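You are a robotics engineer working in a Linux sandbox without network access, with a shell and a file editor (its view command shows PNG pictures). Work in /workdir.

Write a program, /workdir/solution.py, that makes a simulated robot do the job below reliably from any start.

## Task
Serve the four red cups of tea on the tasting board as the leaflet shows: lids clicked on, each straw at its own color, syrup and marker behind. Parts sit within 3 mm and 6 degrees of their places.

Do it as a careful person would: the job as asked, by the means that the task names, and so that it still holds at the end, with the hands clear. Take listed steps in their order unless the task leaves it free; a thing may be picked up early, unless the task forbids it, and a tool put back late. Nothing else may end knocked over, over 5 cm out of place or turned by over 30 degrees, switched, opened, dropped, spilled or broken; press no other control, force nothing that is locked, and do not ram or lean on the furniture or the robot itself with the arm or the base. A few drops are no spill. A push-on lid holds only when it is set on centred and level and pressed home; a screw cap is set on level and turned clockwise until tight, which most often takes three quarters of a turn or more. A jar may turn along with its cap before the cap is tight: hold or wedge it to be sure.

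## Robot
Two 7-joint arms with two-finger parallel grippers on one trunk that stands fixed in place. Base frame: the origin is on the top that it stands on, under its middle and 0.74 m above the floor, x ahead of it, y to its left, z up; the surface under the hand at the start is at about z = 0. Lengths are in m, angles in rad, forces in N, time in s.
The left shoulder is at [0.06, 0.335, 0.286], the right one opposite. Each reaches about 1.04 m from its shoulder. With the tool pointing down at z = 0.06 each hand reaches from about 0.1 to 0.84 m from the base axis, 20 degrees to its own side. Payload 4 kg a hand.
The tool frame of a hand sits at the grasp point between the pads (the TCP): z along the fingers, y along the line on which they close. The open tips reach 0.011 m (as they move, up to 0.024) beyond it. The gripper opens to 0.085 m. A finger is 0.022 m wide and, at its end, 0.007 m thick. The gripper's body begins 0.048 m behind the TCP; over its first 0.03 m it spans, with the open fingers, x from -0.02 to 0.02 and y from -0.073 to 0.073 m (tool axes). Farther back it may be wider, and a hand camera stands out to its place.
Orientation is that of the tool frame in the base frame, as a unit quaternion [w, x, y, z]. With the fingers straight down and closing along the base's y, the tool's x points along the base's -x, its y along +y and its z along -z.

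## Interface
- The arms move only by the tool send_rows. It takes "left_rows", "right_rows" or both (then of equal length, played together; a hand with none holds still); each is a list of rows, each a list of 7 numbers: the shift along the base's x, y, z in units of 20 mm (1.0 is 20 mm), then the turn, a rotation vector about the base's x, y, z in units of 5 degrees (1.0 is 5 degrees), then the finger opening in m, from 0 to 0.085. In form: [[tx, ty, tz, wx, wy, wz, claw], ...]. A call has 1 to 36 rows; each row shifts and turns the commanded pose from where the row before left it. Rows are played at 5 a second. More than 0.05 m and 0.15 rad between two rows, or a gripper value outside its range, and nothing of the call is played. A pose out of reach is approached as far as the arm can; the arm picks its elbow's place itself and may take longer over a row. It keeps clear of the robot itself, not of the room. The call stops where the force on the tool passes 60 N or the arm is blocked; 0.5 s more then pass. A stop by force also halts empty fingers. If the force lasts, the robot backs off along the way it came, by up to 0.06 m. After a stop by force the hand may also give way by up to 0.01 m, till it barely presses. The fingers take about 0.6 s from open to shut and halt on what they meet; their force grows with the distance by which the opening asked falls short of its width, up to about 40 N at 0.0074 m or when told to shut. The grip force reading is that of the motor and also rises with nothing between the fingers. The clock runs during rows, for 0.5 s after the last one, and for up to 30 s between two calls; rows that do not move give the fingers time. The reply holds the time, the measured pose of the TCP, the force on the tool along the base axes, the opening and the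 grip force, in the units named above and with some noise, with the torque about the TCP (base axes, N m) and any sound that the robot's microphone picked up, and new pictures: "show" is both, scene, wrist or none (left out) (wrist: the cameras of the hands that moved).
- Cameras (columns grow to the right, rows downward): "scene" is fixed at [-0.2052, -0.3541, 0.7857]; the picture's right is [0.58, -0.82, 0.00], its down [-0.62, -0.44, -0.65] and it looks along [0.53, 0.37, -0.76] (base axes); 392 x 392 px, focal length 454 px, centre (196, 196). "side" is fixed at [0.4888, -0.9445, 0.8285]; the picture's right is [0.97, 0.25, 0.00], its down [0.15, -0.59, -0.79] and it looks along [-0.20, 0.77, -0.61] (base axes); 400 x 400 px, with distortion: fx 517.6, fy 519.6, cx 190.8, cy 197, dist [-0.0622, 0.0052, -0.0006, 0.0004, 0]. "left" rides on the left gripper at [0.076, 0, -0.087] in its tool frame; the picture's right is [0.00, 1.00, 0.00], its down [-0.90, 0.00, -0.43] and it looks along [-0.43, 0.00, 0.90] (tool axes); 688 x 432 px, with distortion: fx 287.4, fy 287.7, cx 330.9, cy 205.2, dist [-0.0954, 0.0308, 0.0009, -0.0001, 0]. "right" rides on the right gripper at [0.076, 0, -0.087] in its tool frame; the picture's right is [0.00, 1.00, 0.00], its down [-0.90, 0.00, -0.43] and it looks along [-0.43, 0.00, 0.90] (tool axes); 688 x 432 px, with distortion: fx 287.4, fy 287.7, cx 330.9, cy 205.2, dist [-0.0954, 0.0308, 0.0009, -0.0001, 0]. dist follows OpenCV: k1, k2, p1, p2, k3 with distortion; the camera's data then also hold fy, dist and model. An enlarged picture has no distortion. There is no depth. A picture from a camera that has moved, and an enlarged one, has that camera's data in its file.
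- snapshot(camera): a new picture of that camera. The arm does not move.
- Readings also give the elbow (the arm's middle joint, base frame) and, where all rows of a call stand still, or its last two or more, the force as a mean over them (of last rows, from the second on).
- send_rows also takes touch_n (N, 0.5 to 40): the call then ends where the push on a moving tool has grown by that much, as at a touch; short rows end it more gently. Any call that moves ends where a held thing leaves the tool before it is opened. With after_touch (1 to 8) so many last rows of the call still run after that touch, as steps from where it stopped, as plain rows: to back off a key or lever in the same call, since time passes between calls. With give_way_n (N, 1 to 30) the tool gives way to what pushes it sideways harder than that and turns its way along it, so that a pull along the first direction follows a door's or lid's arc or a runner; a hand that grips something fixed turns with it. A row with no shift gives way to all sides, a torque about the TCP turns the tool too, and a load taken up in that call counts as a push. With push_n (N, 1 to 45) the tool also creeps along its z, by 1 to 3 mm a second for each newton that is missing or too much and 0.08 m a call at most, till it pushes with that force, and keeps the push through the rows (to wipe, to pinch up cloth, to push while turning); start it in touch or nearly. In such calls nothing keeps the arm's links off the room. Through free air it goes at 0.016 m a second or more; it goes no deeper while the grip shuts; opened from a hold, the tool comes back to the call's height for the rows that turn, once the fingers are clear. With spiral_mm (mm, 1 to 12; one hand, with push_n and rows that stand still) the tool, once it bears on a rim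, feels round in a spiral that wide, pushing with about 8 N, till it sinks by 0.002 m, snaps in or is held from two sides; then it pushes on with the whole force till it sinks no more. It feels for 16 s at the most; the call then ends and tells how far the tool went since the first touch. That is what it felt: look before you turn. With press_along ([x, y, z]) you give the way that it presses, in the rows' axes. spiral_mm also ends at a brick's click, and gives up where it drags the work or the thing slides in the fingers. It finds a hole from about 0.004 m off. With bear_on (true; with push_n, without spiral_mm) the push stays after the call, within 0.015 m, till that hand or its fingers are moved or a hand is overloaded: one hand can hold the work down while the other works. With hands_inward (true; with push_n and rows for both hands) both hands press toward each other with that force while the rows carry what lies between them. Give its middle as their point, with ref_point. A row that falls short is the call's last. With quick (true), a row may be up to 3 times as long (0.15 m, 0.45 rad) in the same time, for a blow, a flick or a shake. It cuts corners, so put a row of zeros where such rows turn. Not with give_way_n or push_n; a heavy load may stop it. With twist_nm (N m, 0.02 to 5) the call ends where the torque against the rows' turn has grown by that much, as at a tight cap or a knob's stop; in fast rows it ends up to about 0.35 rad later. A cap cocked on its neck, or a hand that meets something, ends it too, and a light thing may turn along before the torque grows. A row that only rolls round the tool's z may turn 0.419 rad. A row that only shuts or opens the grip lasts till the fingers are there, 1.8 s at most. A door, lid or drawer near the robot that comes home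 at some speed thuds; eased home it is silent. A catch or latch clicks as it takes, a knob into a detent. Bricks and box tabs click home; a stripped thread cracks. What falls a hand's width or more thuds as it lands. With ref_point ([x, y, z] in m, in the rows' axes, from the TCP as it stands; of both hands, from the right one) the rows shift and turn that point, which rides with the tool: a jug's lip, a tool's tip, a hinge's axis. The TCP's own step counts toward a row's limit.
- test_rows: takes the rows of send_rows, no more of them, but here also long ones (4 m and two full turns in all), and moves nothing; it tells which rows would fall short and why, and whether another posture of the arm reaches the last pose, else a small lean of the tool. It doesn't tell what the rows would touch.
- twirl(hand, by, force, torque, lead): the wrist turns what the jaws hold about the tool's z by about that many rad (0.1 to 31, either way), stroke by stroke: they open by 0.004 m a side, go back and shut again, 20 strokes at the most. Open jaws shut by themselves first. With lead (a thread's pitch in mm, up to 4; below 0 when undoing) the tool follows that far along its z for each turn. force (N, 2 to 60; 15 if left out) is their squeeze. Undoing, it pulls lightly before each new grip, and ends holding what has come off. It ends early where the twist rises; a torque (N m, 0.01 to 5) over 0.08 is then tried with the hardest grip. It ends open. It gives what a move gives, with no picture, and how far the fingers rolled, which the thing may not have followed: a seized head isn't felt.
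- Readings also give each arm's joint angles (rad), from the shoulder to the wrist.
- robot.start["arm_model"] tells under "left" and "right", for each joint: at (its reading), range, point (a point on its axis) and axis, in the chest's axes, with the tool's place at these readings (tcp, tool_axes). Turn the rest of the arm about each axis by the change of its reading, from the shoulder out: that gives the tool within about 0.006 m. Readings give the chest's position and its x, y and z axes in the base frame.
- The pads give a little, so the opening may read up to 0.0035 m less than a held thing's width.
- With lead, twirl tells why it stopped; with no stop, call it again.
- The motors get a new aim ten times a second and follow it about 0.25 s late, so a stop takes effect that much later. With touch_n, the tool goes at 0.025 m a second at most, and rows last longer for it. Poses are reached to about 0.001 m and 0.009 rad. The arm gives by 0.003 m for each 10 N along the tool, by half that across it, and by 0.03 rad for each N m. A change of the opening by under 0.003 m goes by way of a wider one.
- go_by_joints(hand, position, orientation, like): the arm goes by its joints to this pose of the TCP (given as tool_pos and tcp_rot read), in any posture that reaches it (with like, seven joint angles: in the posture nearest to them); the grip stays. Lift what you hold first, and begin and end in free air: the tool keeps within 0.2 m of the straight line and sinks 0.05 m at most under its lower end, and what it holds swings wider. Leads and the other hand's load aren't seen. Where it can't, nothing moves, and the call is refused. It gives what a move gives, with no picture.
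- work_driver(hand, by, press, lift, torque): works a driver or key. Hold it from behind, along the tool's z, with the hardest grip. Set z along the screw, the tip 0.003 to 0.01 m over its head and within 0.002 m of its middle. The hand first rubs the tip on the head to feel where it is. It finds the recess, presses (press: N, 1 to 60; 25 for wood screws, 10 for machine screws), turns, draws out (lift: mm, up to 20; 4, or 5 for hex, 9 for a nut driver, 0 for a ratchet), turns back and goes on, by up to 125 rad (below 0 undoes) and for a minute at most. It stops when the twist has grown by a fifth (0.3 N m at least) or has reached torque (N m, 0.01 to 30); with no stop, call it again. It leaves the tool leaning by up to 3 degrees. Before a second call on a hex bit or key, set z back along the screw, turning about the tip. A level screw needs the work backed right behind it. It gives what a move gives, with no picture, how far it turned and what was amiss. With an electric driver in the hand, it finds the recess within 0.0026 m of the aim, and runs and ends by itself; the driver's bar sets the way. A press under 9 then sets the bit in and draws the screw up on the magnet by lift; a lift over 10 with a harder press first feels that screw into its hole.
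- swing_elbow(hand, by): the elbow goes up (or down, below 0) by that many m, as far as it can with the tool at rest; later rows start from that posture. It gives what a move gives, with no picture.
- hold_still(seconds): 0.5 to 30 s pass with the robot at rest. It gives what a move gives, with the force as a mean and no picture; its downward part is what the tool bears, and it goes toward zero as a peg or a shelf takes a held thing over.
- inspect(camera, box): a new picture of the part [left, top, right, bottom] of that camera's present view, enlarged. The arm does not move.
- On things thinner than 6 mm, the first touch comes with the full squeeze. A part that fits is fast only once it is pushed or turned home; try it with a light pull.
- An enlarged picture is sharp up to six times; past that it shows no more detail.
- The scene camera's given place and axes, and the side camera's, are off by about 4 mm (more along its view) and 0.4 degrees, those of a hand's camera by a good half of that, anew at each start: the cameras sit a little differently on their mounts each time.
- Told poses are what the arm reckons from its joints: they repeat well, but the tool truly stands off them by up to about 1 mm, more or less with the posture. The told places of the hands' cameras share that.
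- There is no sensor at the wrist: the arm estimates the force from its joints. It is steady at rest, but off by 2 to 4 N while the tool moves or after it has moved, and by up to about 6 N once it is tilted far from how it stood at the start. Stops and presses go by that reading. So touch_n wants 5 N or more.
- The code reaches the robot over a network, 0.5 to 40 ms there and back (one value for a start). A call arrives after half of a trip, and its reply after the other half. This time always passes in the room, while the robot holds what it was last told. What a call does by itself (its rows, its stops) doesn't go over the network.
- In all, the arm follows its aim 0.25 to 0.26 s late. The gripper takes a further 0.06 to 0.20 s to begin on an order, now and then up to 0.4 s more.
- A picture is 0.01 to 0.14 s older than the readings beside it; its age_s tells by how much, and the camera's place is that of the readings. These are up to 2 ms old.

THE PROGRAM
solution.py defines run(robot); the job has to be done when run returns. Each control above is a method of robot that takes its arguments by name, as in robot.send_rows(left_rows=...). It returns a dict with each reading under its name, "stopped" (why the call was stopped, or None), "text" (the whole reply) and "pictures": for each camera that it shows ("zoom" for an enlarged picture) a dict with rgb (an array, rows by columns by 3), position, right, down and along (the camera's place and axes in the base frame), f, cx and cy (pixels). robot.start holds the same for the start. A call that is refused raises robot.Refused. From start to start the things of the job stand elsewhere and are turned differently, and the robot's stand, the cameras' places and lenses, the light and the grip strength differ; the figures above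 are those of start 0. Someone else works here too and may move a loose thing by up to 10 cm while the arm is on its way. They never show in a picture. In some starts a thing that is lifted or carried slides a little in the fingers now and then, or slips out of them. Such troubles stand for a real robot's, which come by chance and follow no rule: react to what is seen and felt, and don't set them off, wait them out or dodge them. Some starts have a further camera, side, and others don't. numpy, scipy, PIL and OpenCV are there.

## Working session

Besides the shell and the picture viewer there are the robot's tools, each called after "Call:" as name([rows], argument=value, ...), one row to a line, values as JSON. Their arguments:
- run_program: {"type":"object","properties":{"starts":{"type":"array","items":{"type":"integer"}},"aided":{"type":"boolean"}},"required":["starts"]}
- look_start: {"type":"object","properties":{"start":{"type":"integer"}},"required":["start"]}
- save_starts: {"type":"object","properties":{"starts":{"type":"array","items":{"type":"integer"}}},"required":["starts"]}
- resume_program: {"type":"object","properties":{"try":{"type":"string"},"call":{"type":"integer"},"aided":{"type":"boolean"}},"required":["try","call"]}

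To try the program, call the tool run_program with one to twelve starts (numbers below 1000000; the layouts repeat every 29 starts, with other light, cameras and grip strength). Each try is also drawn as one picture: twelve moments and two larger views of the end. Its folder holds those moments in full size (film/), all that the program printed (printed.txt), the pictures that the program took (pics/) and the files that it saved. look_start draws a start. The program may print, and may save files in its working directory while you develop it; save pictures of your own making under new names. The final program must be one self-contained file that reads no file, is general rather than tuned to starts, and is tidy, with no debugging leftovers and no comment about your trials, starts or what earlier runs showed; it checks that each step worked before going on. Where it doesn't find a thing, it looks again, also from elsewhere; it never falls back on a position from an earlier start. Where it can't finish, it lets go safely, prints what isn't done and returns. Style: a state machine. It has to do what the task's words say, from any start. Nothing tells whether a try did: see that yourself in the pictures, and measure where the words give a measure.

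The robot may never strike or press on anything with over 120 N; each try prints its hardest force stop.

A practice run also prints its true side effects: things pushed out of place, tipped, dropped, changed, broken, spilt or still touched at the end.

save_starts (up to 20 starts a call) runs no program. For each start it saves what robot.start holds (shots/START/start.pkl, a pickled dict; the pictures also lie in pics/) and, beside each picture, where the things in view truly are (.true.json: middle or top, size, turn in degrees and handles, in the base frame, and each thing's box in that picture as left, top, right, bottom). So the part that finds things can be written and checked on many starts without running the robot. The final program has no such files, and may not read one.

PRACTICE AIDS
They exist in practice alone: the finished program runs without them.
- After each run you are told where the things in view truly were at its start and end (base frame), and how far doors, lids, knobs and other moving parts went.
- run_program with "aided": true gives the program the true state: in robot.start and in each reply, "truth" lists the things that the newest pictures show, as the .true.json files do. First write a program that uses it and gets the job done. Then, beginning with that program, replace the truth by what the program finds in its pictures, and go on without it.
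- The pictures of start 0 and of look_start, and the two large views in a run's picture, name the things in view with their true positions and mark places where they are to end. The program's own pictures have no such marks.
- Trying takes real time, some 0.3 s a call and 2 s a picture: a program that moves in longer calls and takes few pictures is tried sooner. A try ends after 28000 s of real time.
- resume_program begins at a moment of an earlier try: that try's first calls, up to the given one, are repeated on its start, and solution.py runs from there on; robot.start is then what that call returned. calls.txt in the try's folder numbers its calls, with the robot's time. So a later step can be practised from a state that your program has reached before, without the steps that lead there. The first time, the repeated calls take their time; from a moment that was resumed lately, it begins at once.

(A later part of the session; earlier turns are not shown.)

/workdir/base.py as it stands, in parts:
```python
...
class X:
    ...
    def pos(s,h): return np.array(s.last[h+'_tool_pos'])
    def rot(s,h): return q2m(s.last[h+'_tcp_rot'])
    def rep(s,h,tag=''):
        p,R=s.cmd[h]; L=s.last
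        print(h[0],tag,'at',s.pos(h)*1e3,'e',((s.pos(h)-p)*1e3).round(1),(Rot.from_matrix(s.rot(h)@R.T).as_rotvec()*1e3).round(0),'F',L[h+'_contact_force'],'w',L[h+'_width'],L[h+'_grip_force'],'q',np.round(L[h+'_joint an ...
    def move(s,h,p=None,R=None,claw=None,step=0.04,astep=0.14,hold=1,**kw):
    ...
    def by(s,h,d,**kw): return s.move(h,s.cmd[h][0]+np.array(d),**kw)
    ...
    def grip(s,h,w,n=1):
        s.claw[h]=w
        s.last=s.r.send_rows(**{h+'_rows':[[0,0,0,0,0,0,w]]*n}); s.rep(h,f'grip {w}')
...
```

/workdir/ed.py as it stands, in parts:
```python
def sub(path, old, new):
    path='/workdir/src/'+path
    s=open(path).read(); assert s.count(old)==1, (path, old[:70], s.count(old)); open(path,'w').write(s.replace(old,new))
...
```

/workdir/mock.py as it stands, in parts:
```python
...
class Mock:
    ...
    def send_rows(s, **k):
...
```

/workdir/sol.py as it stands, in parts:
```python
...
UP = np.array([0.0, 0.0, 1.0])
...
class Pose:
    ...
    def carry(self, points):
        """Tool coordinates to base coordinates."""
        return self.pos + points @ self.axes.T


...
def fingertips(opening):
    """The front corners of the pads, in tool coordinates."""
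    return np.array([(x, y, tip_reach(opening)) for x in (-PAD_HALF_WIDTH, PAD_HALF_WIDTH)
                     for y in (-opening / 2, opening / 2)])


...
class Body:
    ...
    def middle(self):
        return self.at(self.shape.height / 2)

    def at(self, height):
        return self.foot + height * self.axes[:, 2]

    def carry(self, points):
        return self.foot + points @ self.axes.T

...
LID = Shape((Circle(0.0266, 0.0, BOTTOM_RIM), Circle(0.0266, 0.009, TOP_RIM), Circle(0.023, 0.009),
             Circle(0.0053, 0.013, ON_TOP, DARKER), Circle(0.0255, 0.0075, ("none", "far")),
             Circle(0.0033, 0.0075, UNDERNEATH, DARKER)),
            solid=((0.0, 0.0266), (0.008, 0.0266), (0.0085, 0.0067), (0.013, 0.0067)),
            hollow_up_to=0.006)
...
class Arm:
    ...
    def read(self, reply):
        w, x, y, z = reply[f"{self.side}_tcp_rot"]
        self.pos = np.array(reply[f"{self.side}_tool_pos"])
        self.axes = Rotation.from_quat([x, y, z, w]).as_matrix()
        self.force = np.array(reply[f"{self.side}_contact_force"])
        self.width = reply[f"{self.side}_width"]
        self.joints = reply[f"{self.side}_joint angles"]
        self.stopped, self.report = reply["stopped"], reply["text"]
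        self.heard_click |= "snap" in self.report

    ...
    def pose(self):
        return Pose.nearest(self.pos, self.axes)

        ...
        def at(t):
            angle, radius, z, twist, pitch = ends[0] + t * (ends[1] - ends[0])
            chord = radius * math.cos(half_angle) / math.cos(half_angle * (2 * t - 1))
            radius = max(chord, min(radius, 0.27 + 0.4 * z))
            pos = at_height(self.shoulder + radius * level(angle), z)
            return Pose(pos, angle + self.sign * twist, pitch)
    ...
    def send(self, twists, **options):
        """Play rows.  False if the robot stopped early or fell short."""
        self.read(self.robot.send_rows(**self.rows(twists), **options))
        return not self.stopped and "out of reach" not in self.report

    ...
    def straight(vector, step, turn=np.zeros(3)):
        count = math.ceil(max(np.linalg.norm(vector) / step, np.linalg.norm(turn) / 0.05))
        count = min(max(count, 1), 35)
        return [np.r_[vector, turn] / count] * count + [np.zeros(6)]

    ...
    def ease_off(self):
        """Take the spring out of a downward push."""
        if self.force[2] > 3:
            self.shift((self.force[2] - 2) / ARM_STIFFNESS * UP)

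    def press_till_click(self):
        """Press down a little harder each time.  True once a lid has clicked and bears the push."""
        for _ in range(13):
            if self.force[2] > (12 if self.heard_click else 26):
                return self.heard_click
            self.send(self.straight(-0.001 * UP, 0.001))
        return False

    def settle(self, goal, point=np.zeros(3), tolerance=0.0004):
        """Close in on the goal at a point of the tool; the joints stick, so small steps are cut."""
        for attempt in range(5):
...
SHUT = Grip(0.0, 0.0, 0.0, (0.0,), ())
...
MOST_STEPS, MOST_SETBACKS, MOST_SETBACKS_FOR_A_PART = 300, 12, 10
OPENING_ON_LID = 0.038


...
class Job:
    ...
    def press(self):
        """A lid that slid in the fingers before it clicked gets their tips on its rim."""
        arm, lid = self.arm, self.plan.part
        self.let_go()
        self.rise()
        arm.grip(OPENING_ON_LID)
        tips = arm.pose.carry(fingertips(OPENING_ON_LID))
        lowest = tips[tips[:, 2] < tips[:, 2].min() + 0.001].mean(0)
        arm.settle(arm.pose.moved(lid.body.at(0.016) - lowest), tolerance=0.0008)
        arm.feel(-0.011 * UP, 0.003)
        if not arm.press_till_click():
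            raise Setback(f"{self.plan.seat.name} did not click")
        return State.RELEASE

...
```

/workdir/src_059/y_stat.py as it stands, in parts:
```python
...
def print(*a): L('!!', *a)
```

Call:
resume_program(try="060_start135", call=150, aided=true)

```text
start 135: the program ran to its end; ended at 215 s after 22 calls; force stops 0; side effects: none; picture: runs/068_start135/film.png
truly, at the start (base frame, m): tasting board middle [0.218, -0.001, 0.016], turned -105.0 degrees; sample cup middle [0.385, 0.218, 0.049], turned -90.0 degrees; reusable straw middle [0.395, -0.18, 0.055], turned -90.0 degrees; sample cup middle [0.385, 0.143, 0.049], turned -90.0 degrees; reusable straw middle [0.395, -0.108, 0.055], turned -90.0 degrees; sample cup middle [0.385, 0.068, 0.049], turned -90.0 degrees; reusable straw middle [0.395, -0.216, 0.055], turned -90.0 degrees; sample cup middle [0.385, -0.007, 0.049], turned -90.0 degrees; reusable straw middle [0.395, -0.144, 0.055], turned -90.0 degrees; syrup bottle middle [0.448, -0.235, 0.038], turned 177.0 degrees; order marker middle [0.395, -0.252, 0.057], turned -90.0 degrees; cup lid middle [0.159, -0.219, 0.007], turned -111.0 degrees; cup lid middle [0.183, 0.226, 0.007], turned -75.0 degrees; cup lid middle [0.29, -0.235, 0.007], turned -102.0 degrees; cup lid middle [0.268, 0.21, 0.007], turned -91.0 degrees; leaflet middle [0.579, 0.005, 0.133], turned -90.0 degrees
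truly, at the end (base frame, m): tasting board middle [0.218, -0.001, 0.016], turned -105.0 degrees; sample cup middle [0.222, 0.114, 0.043], turned 153.0 degrees; reusable straw middle [0.395, -0.18, 0.055], turned -90.0 degrees; sample cup middle [0.204, 0.043, 0.043], turned -109.0 degrees; reusable straw middle [0.395, -0.108, 0.055], turned -90.0 degrees; sample cup middle [0.185, -0.03, 0.043], turned -154.0 degrees; reusable straw middle [0.395, -0.216, 0.055], turned -90.0 degrees; sample cup middle [0.164, -0.103, 0.043], turned -45.0 degrees; reusable straw middle [0.395, -0.144, 0.055], turned -90.0 degrees; syrup bottle middle [0.448, -0.235, 0.038], turned 177.0 degrees; order marker middle [0.395, -0.252, 0.057], turned -90.0 degrees; cup lid middle [0.159, -0.219, 0.007], turned -111.0 degrees; cup lid middle [0.183, 0.226, 0.007], turned -75.0 degrees; cup lid middle [0.29, -0.235, 0.007], turned -102.0 degrees; cup lid middle [0.222, 0.114, 0.069], turned -69.0 degrees; thumb knob middle [0.235, 0.581, 0.123], turned -90.0 degrees
```

```bash
cd /workdir && cut -c1-200 runs/068_start135/log.txt | sed 's/ q \[.*\] t / t /'
```

```text
r grip 0.043 at [221.9 114.6  83.5] e [0.  0.  0.1] [0. 0. 0.] F [0.4, 1.0, 1.1] w 0.0539 19.4 t 198.5 []
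r grip 0.038 at [221.9 114.6  83.5] e [0.  0.  0.1] [0. 0. 0.] F [0.1, 1.1, 1.0] w 0.0539 20.3 t 199.2 []
r grip 0.02 at [221.9 114.6  83.5] e [0.  0.  0.1] [0. 0. 0.] F [0.1, 1.2, 1.0] w 0.0539 19.9 t 200.0 []
r grip 0.0 at [221.9 114.6  83.5] e [0.  0.  0.1] [0. 0. 0.] F [0.3, 1.5, 0.6] w 0.0539 19.8 t 200.7 []
    sample cup [0.222, 0.114, 0.043] 0 [0.019, 0.066]
    cup lid [0.222, 0.114, 0.069] 0 [0.062, 0.076]
r  at [222.  114.8  83.3] e [ 0.1  0.2 -0.2] [ 3. -1.  0.] F [0.5, 1.9, 2.9] w 0.0539 19.5 t 201.7 []
r  at [222.  115.   83.2] e [ 0.   0.2 -0.1] [0. 0. 0.] F [0.2, 1.3, 5.2] w 0.0539 19.3 t 202.6 []
r  at [222.2 115.   83.2] e [0.2 0.  0. ] [0. 0. 0.] F [-0.4, 0.7, 7.4] w 0.0539 19.5 t 203.6 []
r  at [222.4 115.   83.1] e [ 0.2  0.  -0.1] [2. 1. 0.] F [-1.4, 1.4, 8.6] w 0.0539 19.3 t 204.5 []
r  at [222.3 115.1  82.9] e [-0.1  0.1 -0.2] [ 1. -2. -0.] F [-0.9, 0.6, 9.7] w 0.0539 19.8 t 205.5 []
r  at [222.4 115.6  81.9] e [ 0.1  0.5 -1. ] [ 0.  0. -2.] F [-1.4, -0.3, 9.4] w 0.0539 20.0 t 206.4 []
r  at [222.5 115.6  81.3] e [ 0.1  0.  -0.6] [0. 0. 0.] F [-0.7, -0.3, 10.2] w 0.0539 20.2 t 207.3 []
r  at [222.5 115.7  81.1] e [ 0.   0.1 -0.2] [-0. -0.  2.] F [-0.5, -0.9, 9.9] w 0.0539 19.7 t 208.3 []
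r  at [222.6 115.8  79.6] e [ 0.1  0.1 -1.5] [ 0.  0. -2.] F [-0.4, -1.1, 10.3] w 0.0539 18.8 t 209.2 []
r  at [222.6 115.9  77.8] e [ 0.   0.1 -1.8] [0. 0. 0.] F [1.2, 0.6, 9.6] w 0.0537 19.1 t 210.2 []
r  at [222.2 115.8  76.7] e [-0.4 -0.1 -1.1] [0. 0. 0.] F [0.6, 0.9, 10.1] w 0.0532 17.9 t 211.1 []
r  at [222.5 115.9  76.1] e [ 0.3  0.1 -0.6] [-3.  1.  2.] F [-1.3, 0.4, 9.6] w 0.0532 17.5 t 212.0 []
r  at [222.4 115.6  76.1] e [-0.1 -0.3  0. ] [ 4. -2. -0.] F [-1.4, 2.3, 10.4] w 0.0532 17.8 t 213.0 []
    sample cup [0.222, 0.115, 0.043] 0 [0.019, 0.066]
    cup lid [0.222, 0.115, 0.069] 0 [0.062, 0.075]
r  at [222.2 115.2  76.2] e [-0.3 -0.7 -3.9] [0. 0. 0.] F [-1.5, 2.0, 5.6] w 0.0532 17.7 t 213.9 []
r grip 0.066 at [222.2 114.8  76.1] e [-0.3 -1.1 -4. ] [-3.  1. -0.] F [-1.4, 1.9, 0.4] w 0.0664 0.0 t 215.3 []
    sample cup [0.222, 0.114, 0.043] 0 [0.019, 0.066]
    cup lid [0.222, 0.114, 0.069] 0 [0.063, 0.076]
```

```bash
cd /workdir && cat > exp9.py <<'EOF'
def run(robot):
    x = X(robot)
    h = min(('left', 'right'), key=lambda h: x.pos(h)[2])
    def lids():
        r2 = robot.snapshot(camera='scene')
        r3 = robot.snapshot(camera=h)
        seen = set()
        for t in (r2.get('truth') or []) + (r3.get('truth') or []):
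            if ('lid' in t['name'] or 'cup' in t['name']) and np.linalg.norm(np.array(t['centre'][:2]) - x.pos(h)[:2]) < 0.03 and t['name'] not in seen:
                seen.add(t['name'])
                print('   ', t['name'], t['centre'], t['tilt'], t['foot_top_z'], file=x.log)
    x.grip(h, 0.043)
    for d in STROKES:
        x.cmd[h] = (x.pos(h), x.rot(h))
        x.last = robot.send_rows(**{h + '_rows': [[0, 0, -d / 0.02, 0, 0, 0, x.claw[h]], [0, 0, 0, 0, 0, 0, x.claw[h]]]})
        x.rep(h)
        if 'snap' in x.last['text']: break
    lids()
    x.last = robot.send_rows(**{h + '_rows': [[0, 0, x.last[h + '_contact_force'][2] / 1900 / 0.02, 0, 0, 0, x.claw[h]], [0, 0, 0, 0, 0, 0, x.claw[h]]]})
    x.rep(h)
    x.grip(h, 0.066)
    lids()
STROKES = (0.013, 0.005)
EOF
cat base.py exp9.py > solution.py; cat > l.sh <<'EOF'
#!/bin/bash
d=$(ls -d /workdir/runs/* | tail -${1:-1}); for r in $d; do echo == $r; cut -c1-200 $r/log.txt | sed 's/ q \[.*\] t / t /; s/ e \[[^]]*\] \[[^]]*\]//'; done
EOF
chmod +x l.sh
```

```text
(no output)
```

Call:
resume_program(try="060_start135", call=150, aided=true)

```text
start 135: the program ran to its end; ended at 202 s after 8 calls; force stops 0; side effects: none; picture: runs/069_start135/film.png
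truly, at the start (base frame, m): tasting board middle [0.218, -0.001, 0.016], turned -105.0 degrees; sample cup middle [0.385, 0.218, 0.049], turned -90.0 degrees; reusable straw middle [0.395, -0.18, 0.055], turned -90.0 degrees; sample cup middle [0.385, 0.143, 0.049], turned -90.0 degrees; reusable straw middle [0.395, -0.108, 0.055], turned -90.0 degrees; sample cup middle [0.385, 0.068, 0.049], turned -90.0 degrees; reusable straw middle [0.395, -0.216, 0.055], turned -90.0 degrees; sample cup middle [0.385, -0.007, 0.049], turned -90.0 degrees; reusable straw middle [0.395, -0.144, 0.055], turned -90.0 degrees; syrup bottle middle [0.448, -0.235, 0.038], turned 177.0 degrees; order marker middle [0.395, -0.252, 0.057], turned -90.0 degrees; cup lid middle [0.159, -0.219, 0.007], turned -111.0 degrees; cup lid middle [0.183, 0.226, 0.007], turned -75.0 degrees; cup lid middle [0.29, -0.235, 0.007], turned -102.0 degrees; cup lid middle [0.268, 0.21, 0.007], turned -91.0 degrees; leaflet middle [0.579, 0.005, 0.133], turned -90.0 degrees
truly, at the end (base frame, m): tasting board middle [0.218, -0.001, 0.016], turned -105.0 degrees; sample cup middle [0.222, 0.113, 0.043], turned 152.0 degrees; reusable straw middle [0.395, -0.18, 0.055], turned -90.0 degrees; sample cup middle [0.204, 0.043, 0.043], turned -109.0 degrees; reusable straw middle [0.395, -0.108, 0.055], turned -90.0 degrees; sample cup middle [0.185, -0.03, 0.043], turned -154.0 degrees; reusable straw middle [0.395, -0.216, 0.055], turned -90.0 degrees; sample cup middle [0.164, -0.103, 0.043], turned -45.0 degrees; reusable straw middle [0.395, -0.144, 0.055], turned -90.0 degrees; syrup bottle middle [0.448, -0.235, 0.038], turned 177.0 degrees; order marker middle [0.395, -0.252, 0.057],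 turned -90.0 degrees; cup lid middle [0.159, -0.219, 0.007], turned -111.0 degrees; cup lid middle [0.183, 0.226, 0.007], turned -75.0 degrees; cup lid middle [0.29, -0.235, 0.007], turned -102.0 degrees; cup lid middle [0.222, 0.113, 0.068], turned -69.0 degrees; thumb knob middle [0.235, 0.581, 0.123], turned -90.0 degrees
```

Call:
resume_program(try="053_start108", call=211, aided=true)

```text
start 108: the program ran to its end; ended at 293 s after 8 calls; force stops 0; side effects: none; picture: runs/070_start108/film.png
truly, at the start (base frame, m): tasting board middle [0.289, -0.038, 0.016], turned -96.0 degrees; sample cup middle [0.435, 0.168, 0.049], turned -90.0 degrees; reusable straw middle [0.445, -0.23, 0.055], turned -90.0 degrees; sample cup middle [0.435, 0.093, 0.049], turned -90.0 degrees; reusable straw middle [0.445, -0.158, 0.055], turned -90.0 degrees; sample cup middle [0.435, 0.018, 0.049], turned -90.0 degrees; reusable straw middle [0.445, -0.266, 0.055], turned -90.0 degrees; sample cup middle [0.435, -0.057, 0.049], turned -90.0 degrees; reusable straw middle [0.445, -0.194, 0.055], turned -90.0 degrees; syrup bottle middle [0.179, -0.242, 0.038], turned 6.0 degrees; order marker middle [0.445, -0.302, 0.057], turned -90.0 degrees; cup lid middle [0.252, -0.245, 0.007], turned -91.0 degrees; cup lid middle [0.158, 0.207, 0.007], turned 131.0 degrees; cup lid middle [0.343, -0.251, 0.007], turned -114.0 degrees; cup lid middle [0.308, 0.193, 0.007], turned -166.0 degrees; leaflet middle [0.598, -0.028, 0.133], turned -92.0 degrees
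truly, at the end (base frame, m): tasting board middle [0.289, -0.038, 0.016], turned -96.0 degrees; sample cup middle [0.276, 0.076, 0.043], turned -28.0 degrees; reusable straw middle [0.445, -0.23, 0.055], turned -90.0 degrees; sample cup middle [0.268, 0.0, 0.043], turned -154.0 degrees; reusable straw middle [0.445, -0.158, 0.055], turned -90.0 degrees; sample cup middle [0.26, -0.073, 0.043], turned -109.0 degrees; reusable straw middle [0.445, -0.266, 0.055], turned -90.0 degrees; sample cup middle [0.252, -0.148, 0.043], turned -45.0 degrees; reusable straw middle [0.445, -0.194, 0.055], turned -90.0 degrees; syrup bottle middle [0.179, -0.242, 0.038], turned 6.0 degrees; order marker middle [0.445, -0.302, 0.057], turned -90.0 degrees; cup lid middle [0.252, -0.148, 0.068], turned -76.0 degrees; cup lid middle [0.268, 0.0, 0.068], turned -20.0 degrees; cup lid middle [0.26, -0.073, 0.068], turned 126.0 degrees; cup lid middle [0.308, 0.193, 0.007], turned -166.0 degrees; leaflet middle [0.598, -0.028, 0.133], turned -92.0 degrees
```

```bash
cd /workdir && ./l.sh 2
```

```text
== /workdir/runs/069_start135
r grip 0.043 at [221.9 114.6  83.5] F [0.4, 1.0, 1.1] w 0.0539 19.4 t 198.5 []
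r  at [222.3 116.1  73.8] F [-0.8, 4.3, 7.4] w 0.0532 18.4 t 199.4 ['heard: snap']
    sample cup [0.222, 0.115, 0.043] 1 [0.019, 0.067]
    cup lid [0.222, 0.115, 0.068] 1 [0.061, 0.075]
r  at [221.8 114.6  74.1] F [-0.1, 3.4, 0.5] w 0.0532 17.7 t 200.5 []
r grip 0.066 at [221.8 114.6  74.1] F [-0.2, 3.0, 0.5] w 0.0664 0.1 t 201.6 []
    sample cup [0.222, 0.113, 0.043] 0 [0.019, 0.066]
    cup lid [0.222, 0.113, 0.068] 0 [0.061, 0.074]
== /workdir/runs/070_start108
r grip 0.043 at [269.1   1.2  84.1] F [0.2, 0.0, 0.2] w 0.0544 20.2 t 290.3 []
r  at [269.8   2.6  77.3] F [-0.2, -0.8, 12.5] w 0.0544 20.2 t 291.3 ['heard: snap']
    sample cup [0.269, 0.002, 0.043] 0 [0.019, 0.066]
    cup lid [0.269, 0.002, 0.068] 0 [0.061, 0.074]
r  at [269.4   1.4  78.1] F [0.0, 1.0, 0.9] w 0.0544 20.5 t 292.3 []
r grip 0.066 at [269.4   1.4  78.1] F [1.0, -0.4, 0.6] w 0.0665 0.1 t 293.2 []
    sample cup [0.268, 0.0, 0.043] 0 [0.019, 0.066]
    cup lid [0.268, 0.0, 0.068] 0 [0.061, 0.074]
```

```bash
cd /workdir && grep -n "ARM_STIFFNESS\|def fingertips" -A3 src/[a-e]*.py src/g*.py src/h*.py | head -40; cat src/z_debug.py | head -60; cat > exp9.py <<'EOF'
def run(robot):
    x = X(robot)
    h = min(('left', 'right'), key=lambda h: x.pos(h)[2])
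    def lids():
        r2 = robot.snapshot(camera='scene')
        r3 = robot.snapshot(camera=h)
        seen = set()
        for t in (r2.get('truth') or []) + (r3.get('truth') or []):
            if ('lid' in t['name'] or 'cup' in t['name']) and np.linalg.norm(np.array(t['centre'][:2]) - x.pos(h)[:2]) < 0.03 and t['name'] not in seen:
                seen.add(t['name'])
                print('   ', t['name'], t['centre'], t['tilt'], t['foot_top_z'], file=x.log)
    p0 = x.pos(h)
    x.grip(h, 0.066)
    lids()
    x.cmd[h] = (x.pos(h), x.rot(h))
    x.by(h, [0, 0, 0.035], step=0.015)
    x.grip(h, 0.0)
    x.move(h, p0 + [0, 0, 0.028], step=0.015)
    x.by(h, [0, 0, -0.02], step=0.003, touch_n=6)
    for d in STROKES:
        x.cmd[h] = (x.pos(h), x.rot(h))
        x.last = robot.send_rows(**{h + '_rows': [[0, 0, -d / 0.02, 0, 0, 0, x.claw[h]], [0, 0, 0, 0, 0, 0, x.claw[h]]]})
        x.rep(h)
        if 'snap' in x.last['text']: break
    lids()
    for i in range(2):
        x.last = robot.send_rows(**{h + '_rows': [[0, 0, (x.last[h + '_contact_force'][2] - 2) / 3300 / 0.02, 0, 0, 0, x.claw[h]], [0, 0, 0, 0, 0, 0, x.claw[h]]]})
        x.rep(h)
    x.cmd[h] = (x.pos(h), x.rot(h))
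    x.by(h, [0, 0, 0.02], step=0.015)
    lids()
STROKES = (0.012, 0.005)
EOF
cat base.py exp9.py > solution.py
```

```text
src/a_geometry.py:28:ARM_STIFFNESS = 3300
src/a_geometry.py-29-FULLY_OPEN = 0.085
src/a_geometry.py-30-PAD_HALF_WIDTH = 0.011
src/a_geometry.py-31-CAMERA_AT = np.array([0.076, 0.0, -0.087])
--
src/a_geometry.py:106:def fingertips(opening):
src/a_geometry.py-107-    """The front corners of the pads, in tool coordinates."""
src/a_geometry.py-108-    return np.array([(x, y, tip_reach(opening)) for x in (-PAD_HALF_WIDTH, PAD_HALF_WIDTH)
src/a_geometry.py-109-                     for y in (-opening / 2, opening / 2)])


# ---- debug ----
import pickle, time, traceback
_log = open('log.txt', 'w'); _G = {'truth': {}, 'n': 0, 'clock': 0, 'job': None, 'views': [], 'state': ''}
def L(*a): _print(f"{_G['clock']:6.1f}", *a, file=_log, flush=True)
def _mm(v): return np.round(np.asarray(v, float) * 1000, 1).tolist()
_print = print
def print(*a): _print(*a); L('!!', *a)
class _Robot:
    def __init__(s, r): s.r = r; s.start = r.start; s.Refused = r.Refused; s.note(r.start)
    def note(s, rep):
        _G['clock'] = rep.get('clock', _G['clock'])
        if rep.get('truth'): _G['truth'] = rep['truth']
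    def __getattr__(s, name):
        def call(**k):
            _G['n'] += 1
            if _G['n'] > 1600: raise RuntimeError('call cap')
            try: rep = getattr(s.r, name)(**k)
            except s.Refused as e: L(f"   #{_G['n']} REFUSED", name, str(e)[:200]); raise
            s.note(rep)
            if name == 'test_rows':
                if 'fall short' in rep['text'] and _G.get('lt') != _G['clock']: _G['lt'] = _G['clock']; L('   test:', rep['text'][:200].replace('\n', ' | '))
                return rep
            extra = [l for l in rep['text'].split('\n') if not l.startswith(('clock', 'left', 'right', 'chest'))]
            if name == 'send_rows':
                sd = 'left' if 'left_rows' in k else 'right'; rows = k[sd + '_rows']
                L(f"   #{_G['n']} {sd[0]} {len(rows)}r", _mm(rep[sd + '_tool_pos']), 'F', rep[sd + '_contact_force'], 'w', rep[sd + '_width'], rep[sd + '_grip_force'], 'el', round(rep[sd + '_elbow'][2], 2), np.round(rep[sd + '_joint angles'], 2).tolist() if len(rows) > 9 else '', {x: k[x] for x in k if 'rows' not in x} or '', ' | '.join(extra).replace('the force on the tool changed by as much as was asked', 'TOUCH').replace("; the commanded pose now lies on the row's line as far along as the tool got", '')[:200])
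            elif name in ('swing_elbow', 'go_by_joints'):
                sd = k['hand']; L(f"   #{_G['n']} {name}", k.get('by', ''), _mm(rep[sd + '_tool_pos']), 'el', rep[sd + '_elbow'], np.round(rep[sd + '_joint angles'], 2).tolist(), ' | '.join(extra)[:200])
            return rep
        return call
def _near(body):
    name = {CUP: 'sample cup', PINCHED_CUP: 'sample cup', LID: 'cup lid', STRAW: 'straw', BOTTLE: 'bottle', MARKER: 'marker', BOARD: 'board'}.get(body.shape)
    c = body.at(body.shape.height / 2)
    ts = [t for t in _G['truth'] or [] if name and name in t['name']]
    if not ts: return ''
    t = min(ts, key=lambda t: np.linalg.norm(t['centre'] - c))
    return f"true {_mm(t['centre'])} tilt {t['tilt']} err {_mm(c - t['centre'])}"
_names = {CUP: 'cup', PINCHED_CUP: 'pcup', LID: 'lid', STRAW: 'straw', BOTTLE: 'bottle', MARKER: 'marker', BOARD: 'board', RING: 'ring', BIG_HOLE: 'big', SMALL_HOLE: 'small'}
_fit = fit
def fit(body, views, freedom, pivot=None, blockers=()):
    r = _fit(body, views, freedom, pivot, blockers)
    if _G['state'] not in ('survey',) and not _G.get('quiet'):
        L('   fit', _names[body.shape], [v.n for v in views], round(float(r.support), 2), _mm(r.body.foot), 'd', _mm(r.body.foot - body.foot), 'lean', np.round(np.degrees(r.body.axes[:2, 2]), 1).tolist(), _near(r.body))
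        _G['fits'].append((_G['state'], _names[body.shape], [v.n for v in views], r.body.foot, r.body.axes, r.support, body.foot, body.axes))
    return r
_G['fits'] = []
_sightings, _standing = Scene.sightings, Scene.standing
def _st(self, *a):
    _G['quiet'] = True; r = _standing(self, *a); _G['quiet'] = False
    return r
def _si(self, part, views, centre, reach, hints):
    _G['quiet'] = True; r = list(_sightings(self, part, views, centre, reach, hints)); _G['quiet'] = False
    _G.setdefault('finds', []).append(dict(kind=part.kind.name, label=part.label, views=[v.n for v in views], centre=centre, reach=reach, hints=[(h.foot, h.axes) for h in hints], truth=_G['truth'],
        board=(self.board.foot, self.board.axes), stands=[vars(b) for b in self.stands], parts=[(p.kind.name, p.label, p.body.foot, p.body.axes) for p in self.parts]))
    for s in r[:3 if reach > 0.1 else 1]:
        L('   sight', reach, part.kind.name, [v.n for v in views], round(float(s.support), 2), _mm(s.body.middle), 'lean', round(math.degrees(s.body.lean)), _near(s.body))
    if r: _G['fits'].append((_G['state'], _names[r[0].body.shape], [v.n for v in views], r[0].body.foot, r[0].body.axes, r[0].support, 0, 0))
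    return iter(r)
```

Call:
resume_program(try="053_start108", call=211, aided=true)

```text
start 108: the program ran to its end; ended at 300 s after 15 calls; force stops 0; side effects: none; picture: runs/071_start108/film.png
truly, at the start (base frame, m): tasting board middle [0.289, -0.038, 0.016], turned -96.0 degrees; sample cup middle [0.435, 0.168, 0.049], turned -90.0 degrees; reusable straw middle [0.445, -0.23, 0.055], turned -90.0 degrees; sample cup middle [0.435, 0.093, 0.049], turned -90.0 degrees; reusable straw middle [0.445, -0.158, 0.055], turned -90.0 degrees; sample cup middle [0.435, 0.018, 0.049], turned -90.0 degrees; reusable straw middle [0.445, -0.266, 0.055], turned -90.0 degrees; sample cup middle [0.435, -0.057, 0.049], turned -90.0 degrees; reusable straw middle [0.445, -0.194, 0.055], turned -90.0 degrees; syrup bottle middle [0.179, -0.242, 0.038], turned 6.0 degrees; order marker middle [0.445, -0.302, 0.057], turned -90.0 degrees; cup lid middle [0.252, -0.245, 0.007], turned -91.0 degrees; cup lid middle [0.158, 0.207, 0.007], turned 131.0 degrees; cup lid middle [0.343, -0.251, 0.007], turned -114.0 degrees; cup lid middle [0.308, 0.193, 0.007], turned -166.0 degrees; leaflet middle [0.598, -0.028, 0.133], turned -92.0 degrees
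truly, at the end (base frame, m): tasting board middle [0.289, -0.038, 0.016], turned -96.0 degrees; sample cup middle [0.276, 0.076, 0.043], turned -28.0 degrees; reusable straw middle [0.445, -0.23, 0.055], turned -90.0 degrees; sample cup middle [0.269, 0.001, 0.043], turned -154.0 degrees; reusable straw middle [0.445, -0.158, 0.055], turned -90.0 degrees; sample cup middle [0.26, -0.073, 0.043], turned -109.0 degrees; reusable straw middle [0.445, -0.266, 0.055], turned -90.0 degrees; sample cup middle [0.252, -0.148, 0.043], turned -45.0 degrees; reusable straw middle [0.445, -0.194, 0.055], turned -90.0 degrees; syrup bottle middle [0.179, -0.242, 0.038], turned 6.0 degrees; order marker middle [0.445, -0.302, 0.057], turned -90.0 degrees; cup lid middle [0.252, -0.148, 0.068], turned -76.0 degrees; cup lid middle [0.269, 0.001, 0.068], turned -19.0 degrees; cup lid middle [0.26, -0.073, 0.068], turned 126.0 degrees; cup lid middle [0.308, 0.193, 0.007], turned -166.0 degrees; thumb knob middle [0.285, 0.531, 0.123], turned -90.0 degrees
```

```bash
cd /workdir && ./l.sh 1
```

```text
== /workdir/runs/071_start108
r grip 0.066 at [269.1   1.2  84. ] F [0.2, 0.0, 0.2] w 0.0656 0.1 t 290.2 []
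    sample cup [0.269, 0.001, 0.043] 0 [0.019, 0.066]
    cup lid [0.269, 0.001, 0.069] 0 [0.063, 0.076]
r  at [269.2   1.3 119.6] F [0.4, 0.0, 0.3] w 0.0656 0.1 t 291.6 []
r grip 0.0 at [269.2   1.3 119.4] F [0.6, -0.1, 0.7] w 0.0 17.0 t 293.0 []
r  at [268.4   1.1 112.3] F [1.5, -0.5, 0.5] w 0.0 16.2 t 293.9 []
r {'touch_n': 6} at [269.4   1.9  99.4] F [0.3, -1.0, 1.1] w 0.0 11.4 t 295.9 ["stopped in row 7 (right hand): the force on the
r  at [269.4   2.2  97.3] F [-1.3, -2.6, 23.2] w 0.0 11.2 t 296.8 ['heard: snap']
    sample cup [0.269, 0.002, 0.042] 1 [0.018, 0.067]
    cup lid [0.269, 0.002, 0.067] 1 [0.061, 0.074]
r  at [269.3   1.9  97.6] F [0.6, -0.5, 10.0] w 0.0 10.9 t 297.8 []
r  at [269.1   1.4  98.1] F [0.7, 0.7, 4.9] w 0.0 11.1 t 298.7 []
r  at [269.3   1.  115.6] F [1.8, 0.5, 0.0] w 0.0 16.6 t 299.8 []
    sample cup [0.269, 0.001, 0.043] 0 [0.019, 0.066]
    cup lid [0.269, 0.001, 0.068] 0 [0.061, 0.074]
```

```bash
cd /workdir && cat ed.py && cat > e2.py <<'EOF'
from ed import *
sub('f_arm.py', '''        self.width = reply[f"{self.side}_width"]
''', '''        self.width, self.grip_force = reply[f"{self.side}_width"], reply[f"{self.side}_grip_force"]
''')
sub('f_arm.py', '''    def press_till_click(self):
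        """Press down a little harder each time.  True once a lid has clicked and bears the push."""
        for _ in range(13):
            if self.force[2] > (12 if self.heard_click else 26):
                return self.heard_click
            self.send(self.straight(-0.001 * UP, 0.001))
        return False
''', '''    def press_till_click(self):
        """Press on a lid briskly, so that it doesn't creep through the grip.  True if it clicks."""
        if self.grip_force < 24 and self.opening > 0.004:
            self.grip(self.opening - 0.004)
        self.send(self.straight(-0.012 * UP, 0.02))
        if not self.heard_click and self.force[2] < 20:
            self.send(self.straight(-0.005 * UP, 0.02))
        self.ease_off()
        return self.heard_click
''')
sub('k_job.py', 'OPENING_ON_LID = 0.038\n', '')
sub('k_job.py', '''gets their tips on its rim."""''', '''gets their tips on its middle."""''')
sub('k_job.py', '''        arm.grip(OPENING_ON_LID)
        tips = arm.pose.carry(fingertips(OPENING_ON_LID))
''', '''        arm.grip(SHUT.opening)
        tips = arm.pose.carry(fingertips(SHUT.opening))
''')
sub('k_job.py', '''lid.body.at(0.016) - lowest''', '''lid.body.at(LID.height + 0.007) - lowest''')
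EOF
python3 e2.py && grep -n "OPENING_ON_LID" src/*.py; grep -n "def tip_reach" -A5 src/a_geometry.py; ./build.sh src/z_debug.py 2>&1 | tail -3; cat build.sh; awk 'length > 100' sol.py | head
```

```text
def sub(path, old, new):
    path='/workdir/src/'+path
    s=open(path).read(); assert s.count(old)==1, (path, old[:70], s.count(old)); open(path,'w').write(s.replace(old,new))
def between(path, a, b, new):
    path='/workdir/src/'+path
    s=open(path).read(); assert s.count(a)==1, (path,a,s.count(a)); i=s.index(a); j=s.index(b,i+len(a)) if b else len(s)
    open(path,'w').write(s[:i]+new+s[j:])
101:def tip_reach(opening):
102-    """How far the fingertips stand beyond the TCP; they swing on a 57 mm link."""
103-    return 0.05715 * math.sqrt(1 - (opening / 0.1143 - 0.0924) ** 2) - 0.0326
104-
105-
106-def fingertips(opening):
#!/bin/bash
# build.sh [extra pieces...] : joins the source pieces into solution.py
cd /workdir; cat src/[a-k]_*.py "$@" > solution.py; cat src/[a-k]_*.py > sol.py
```

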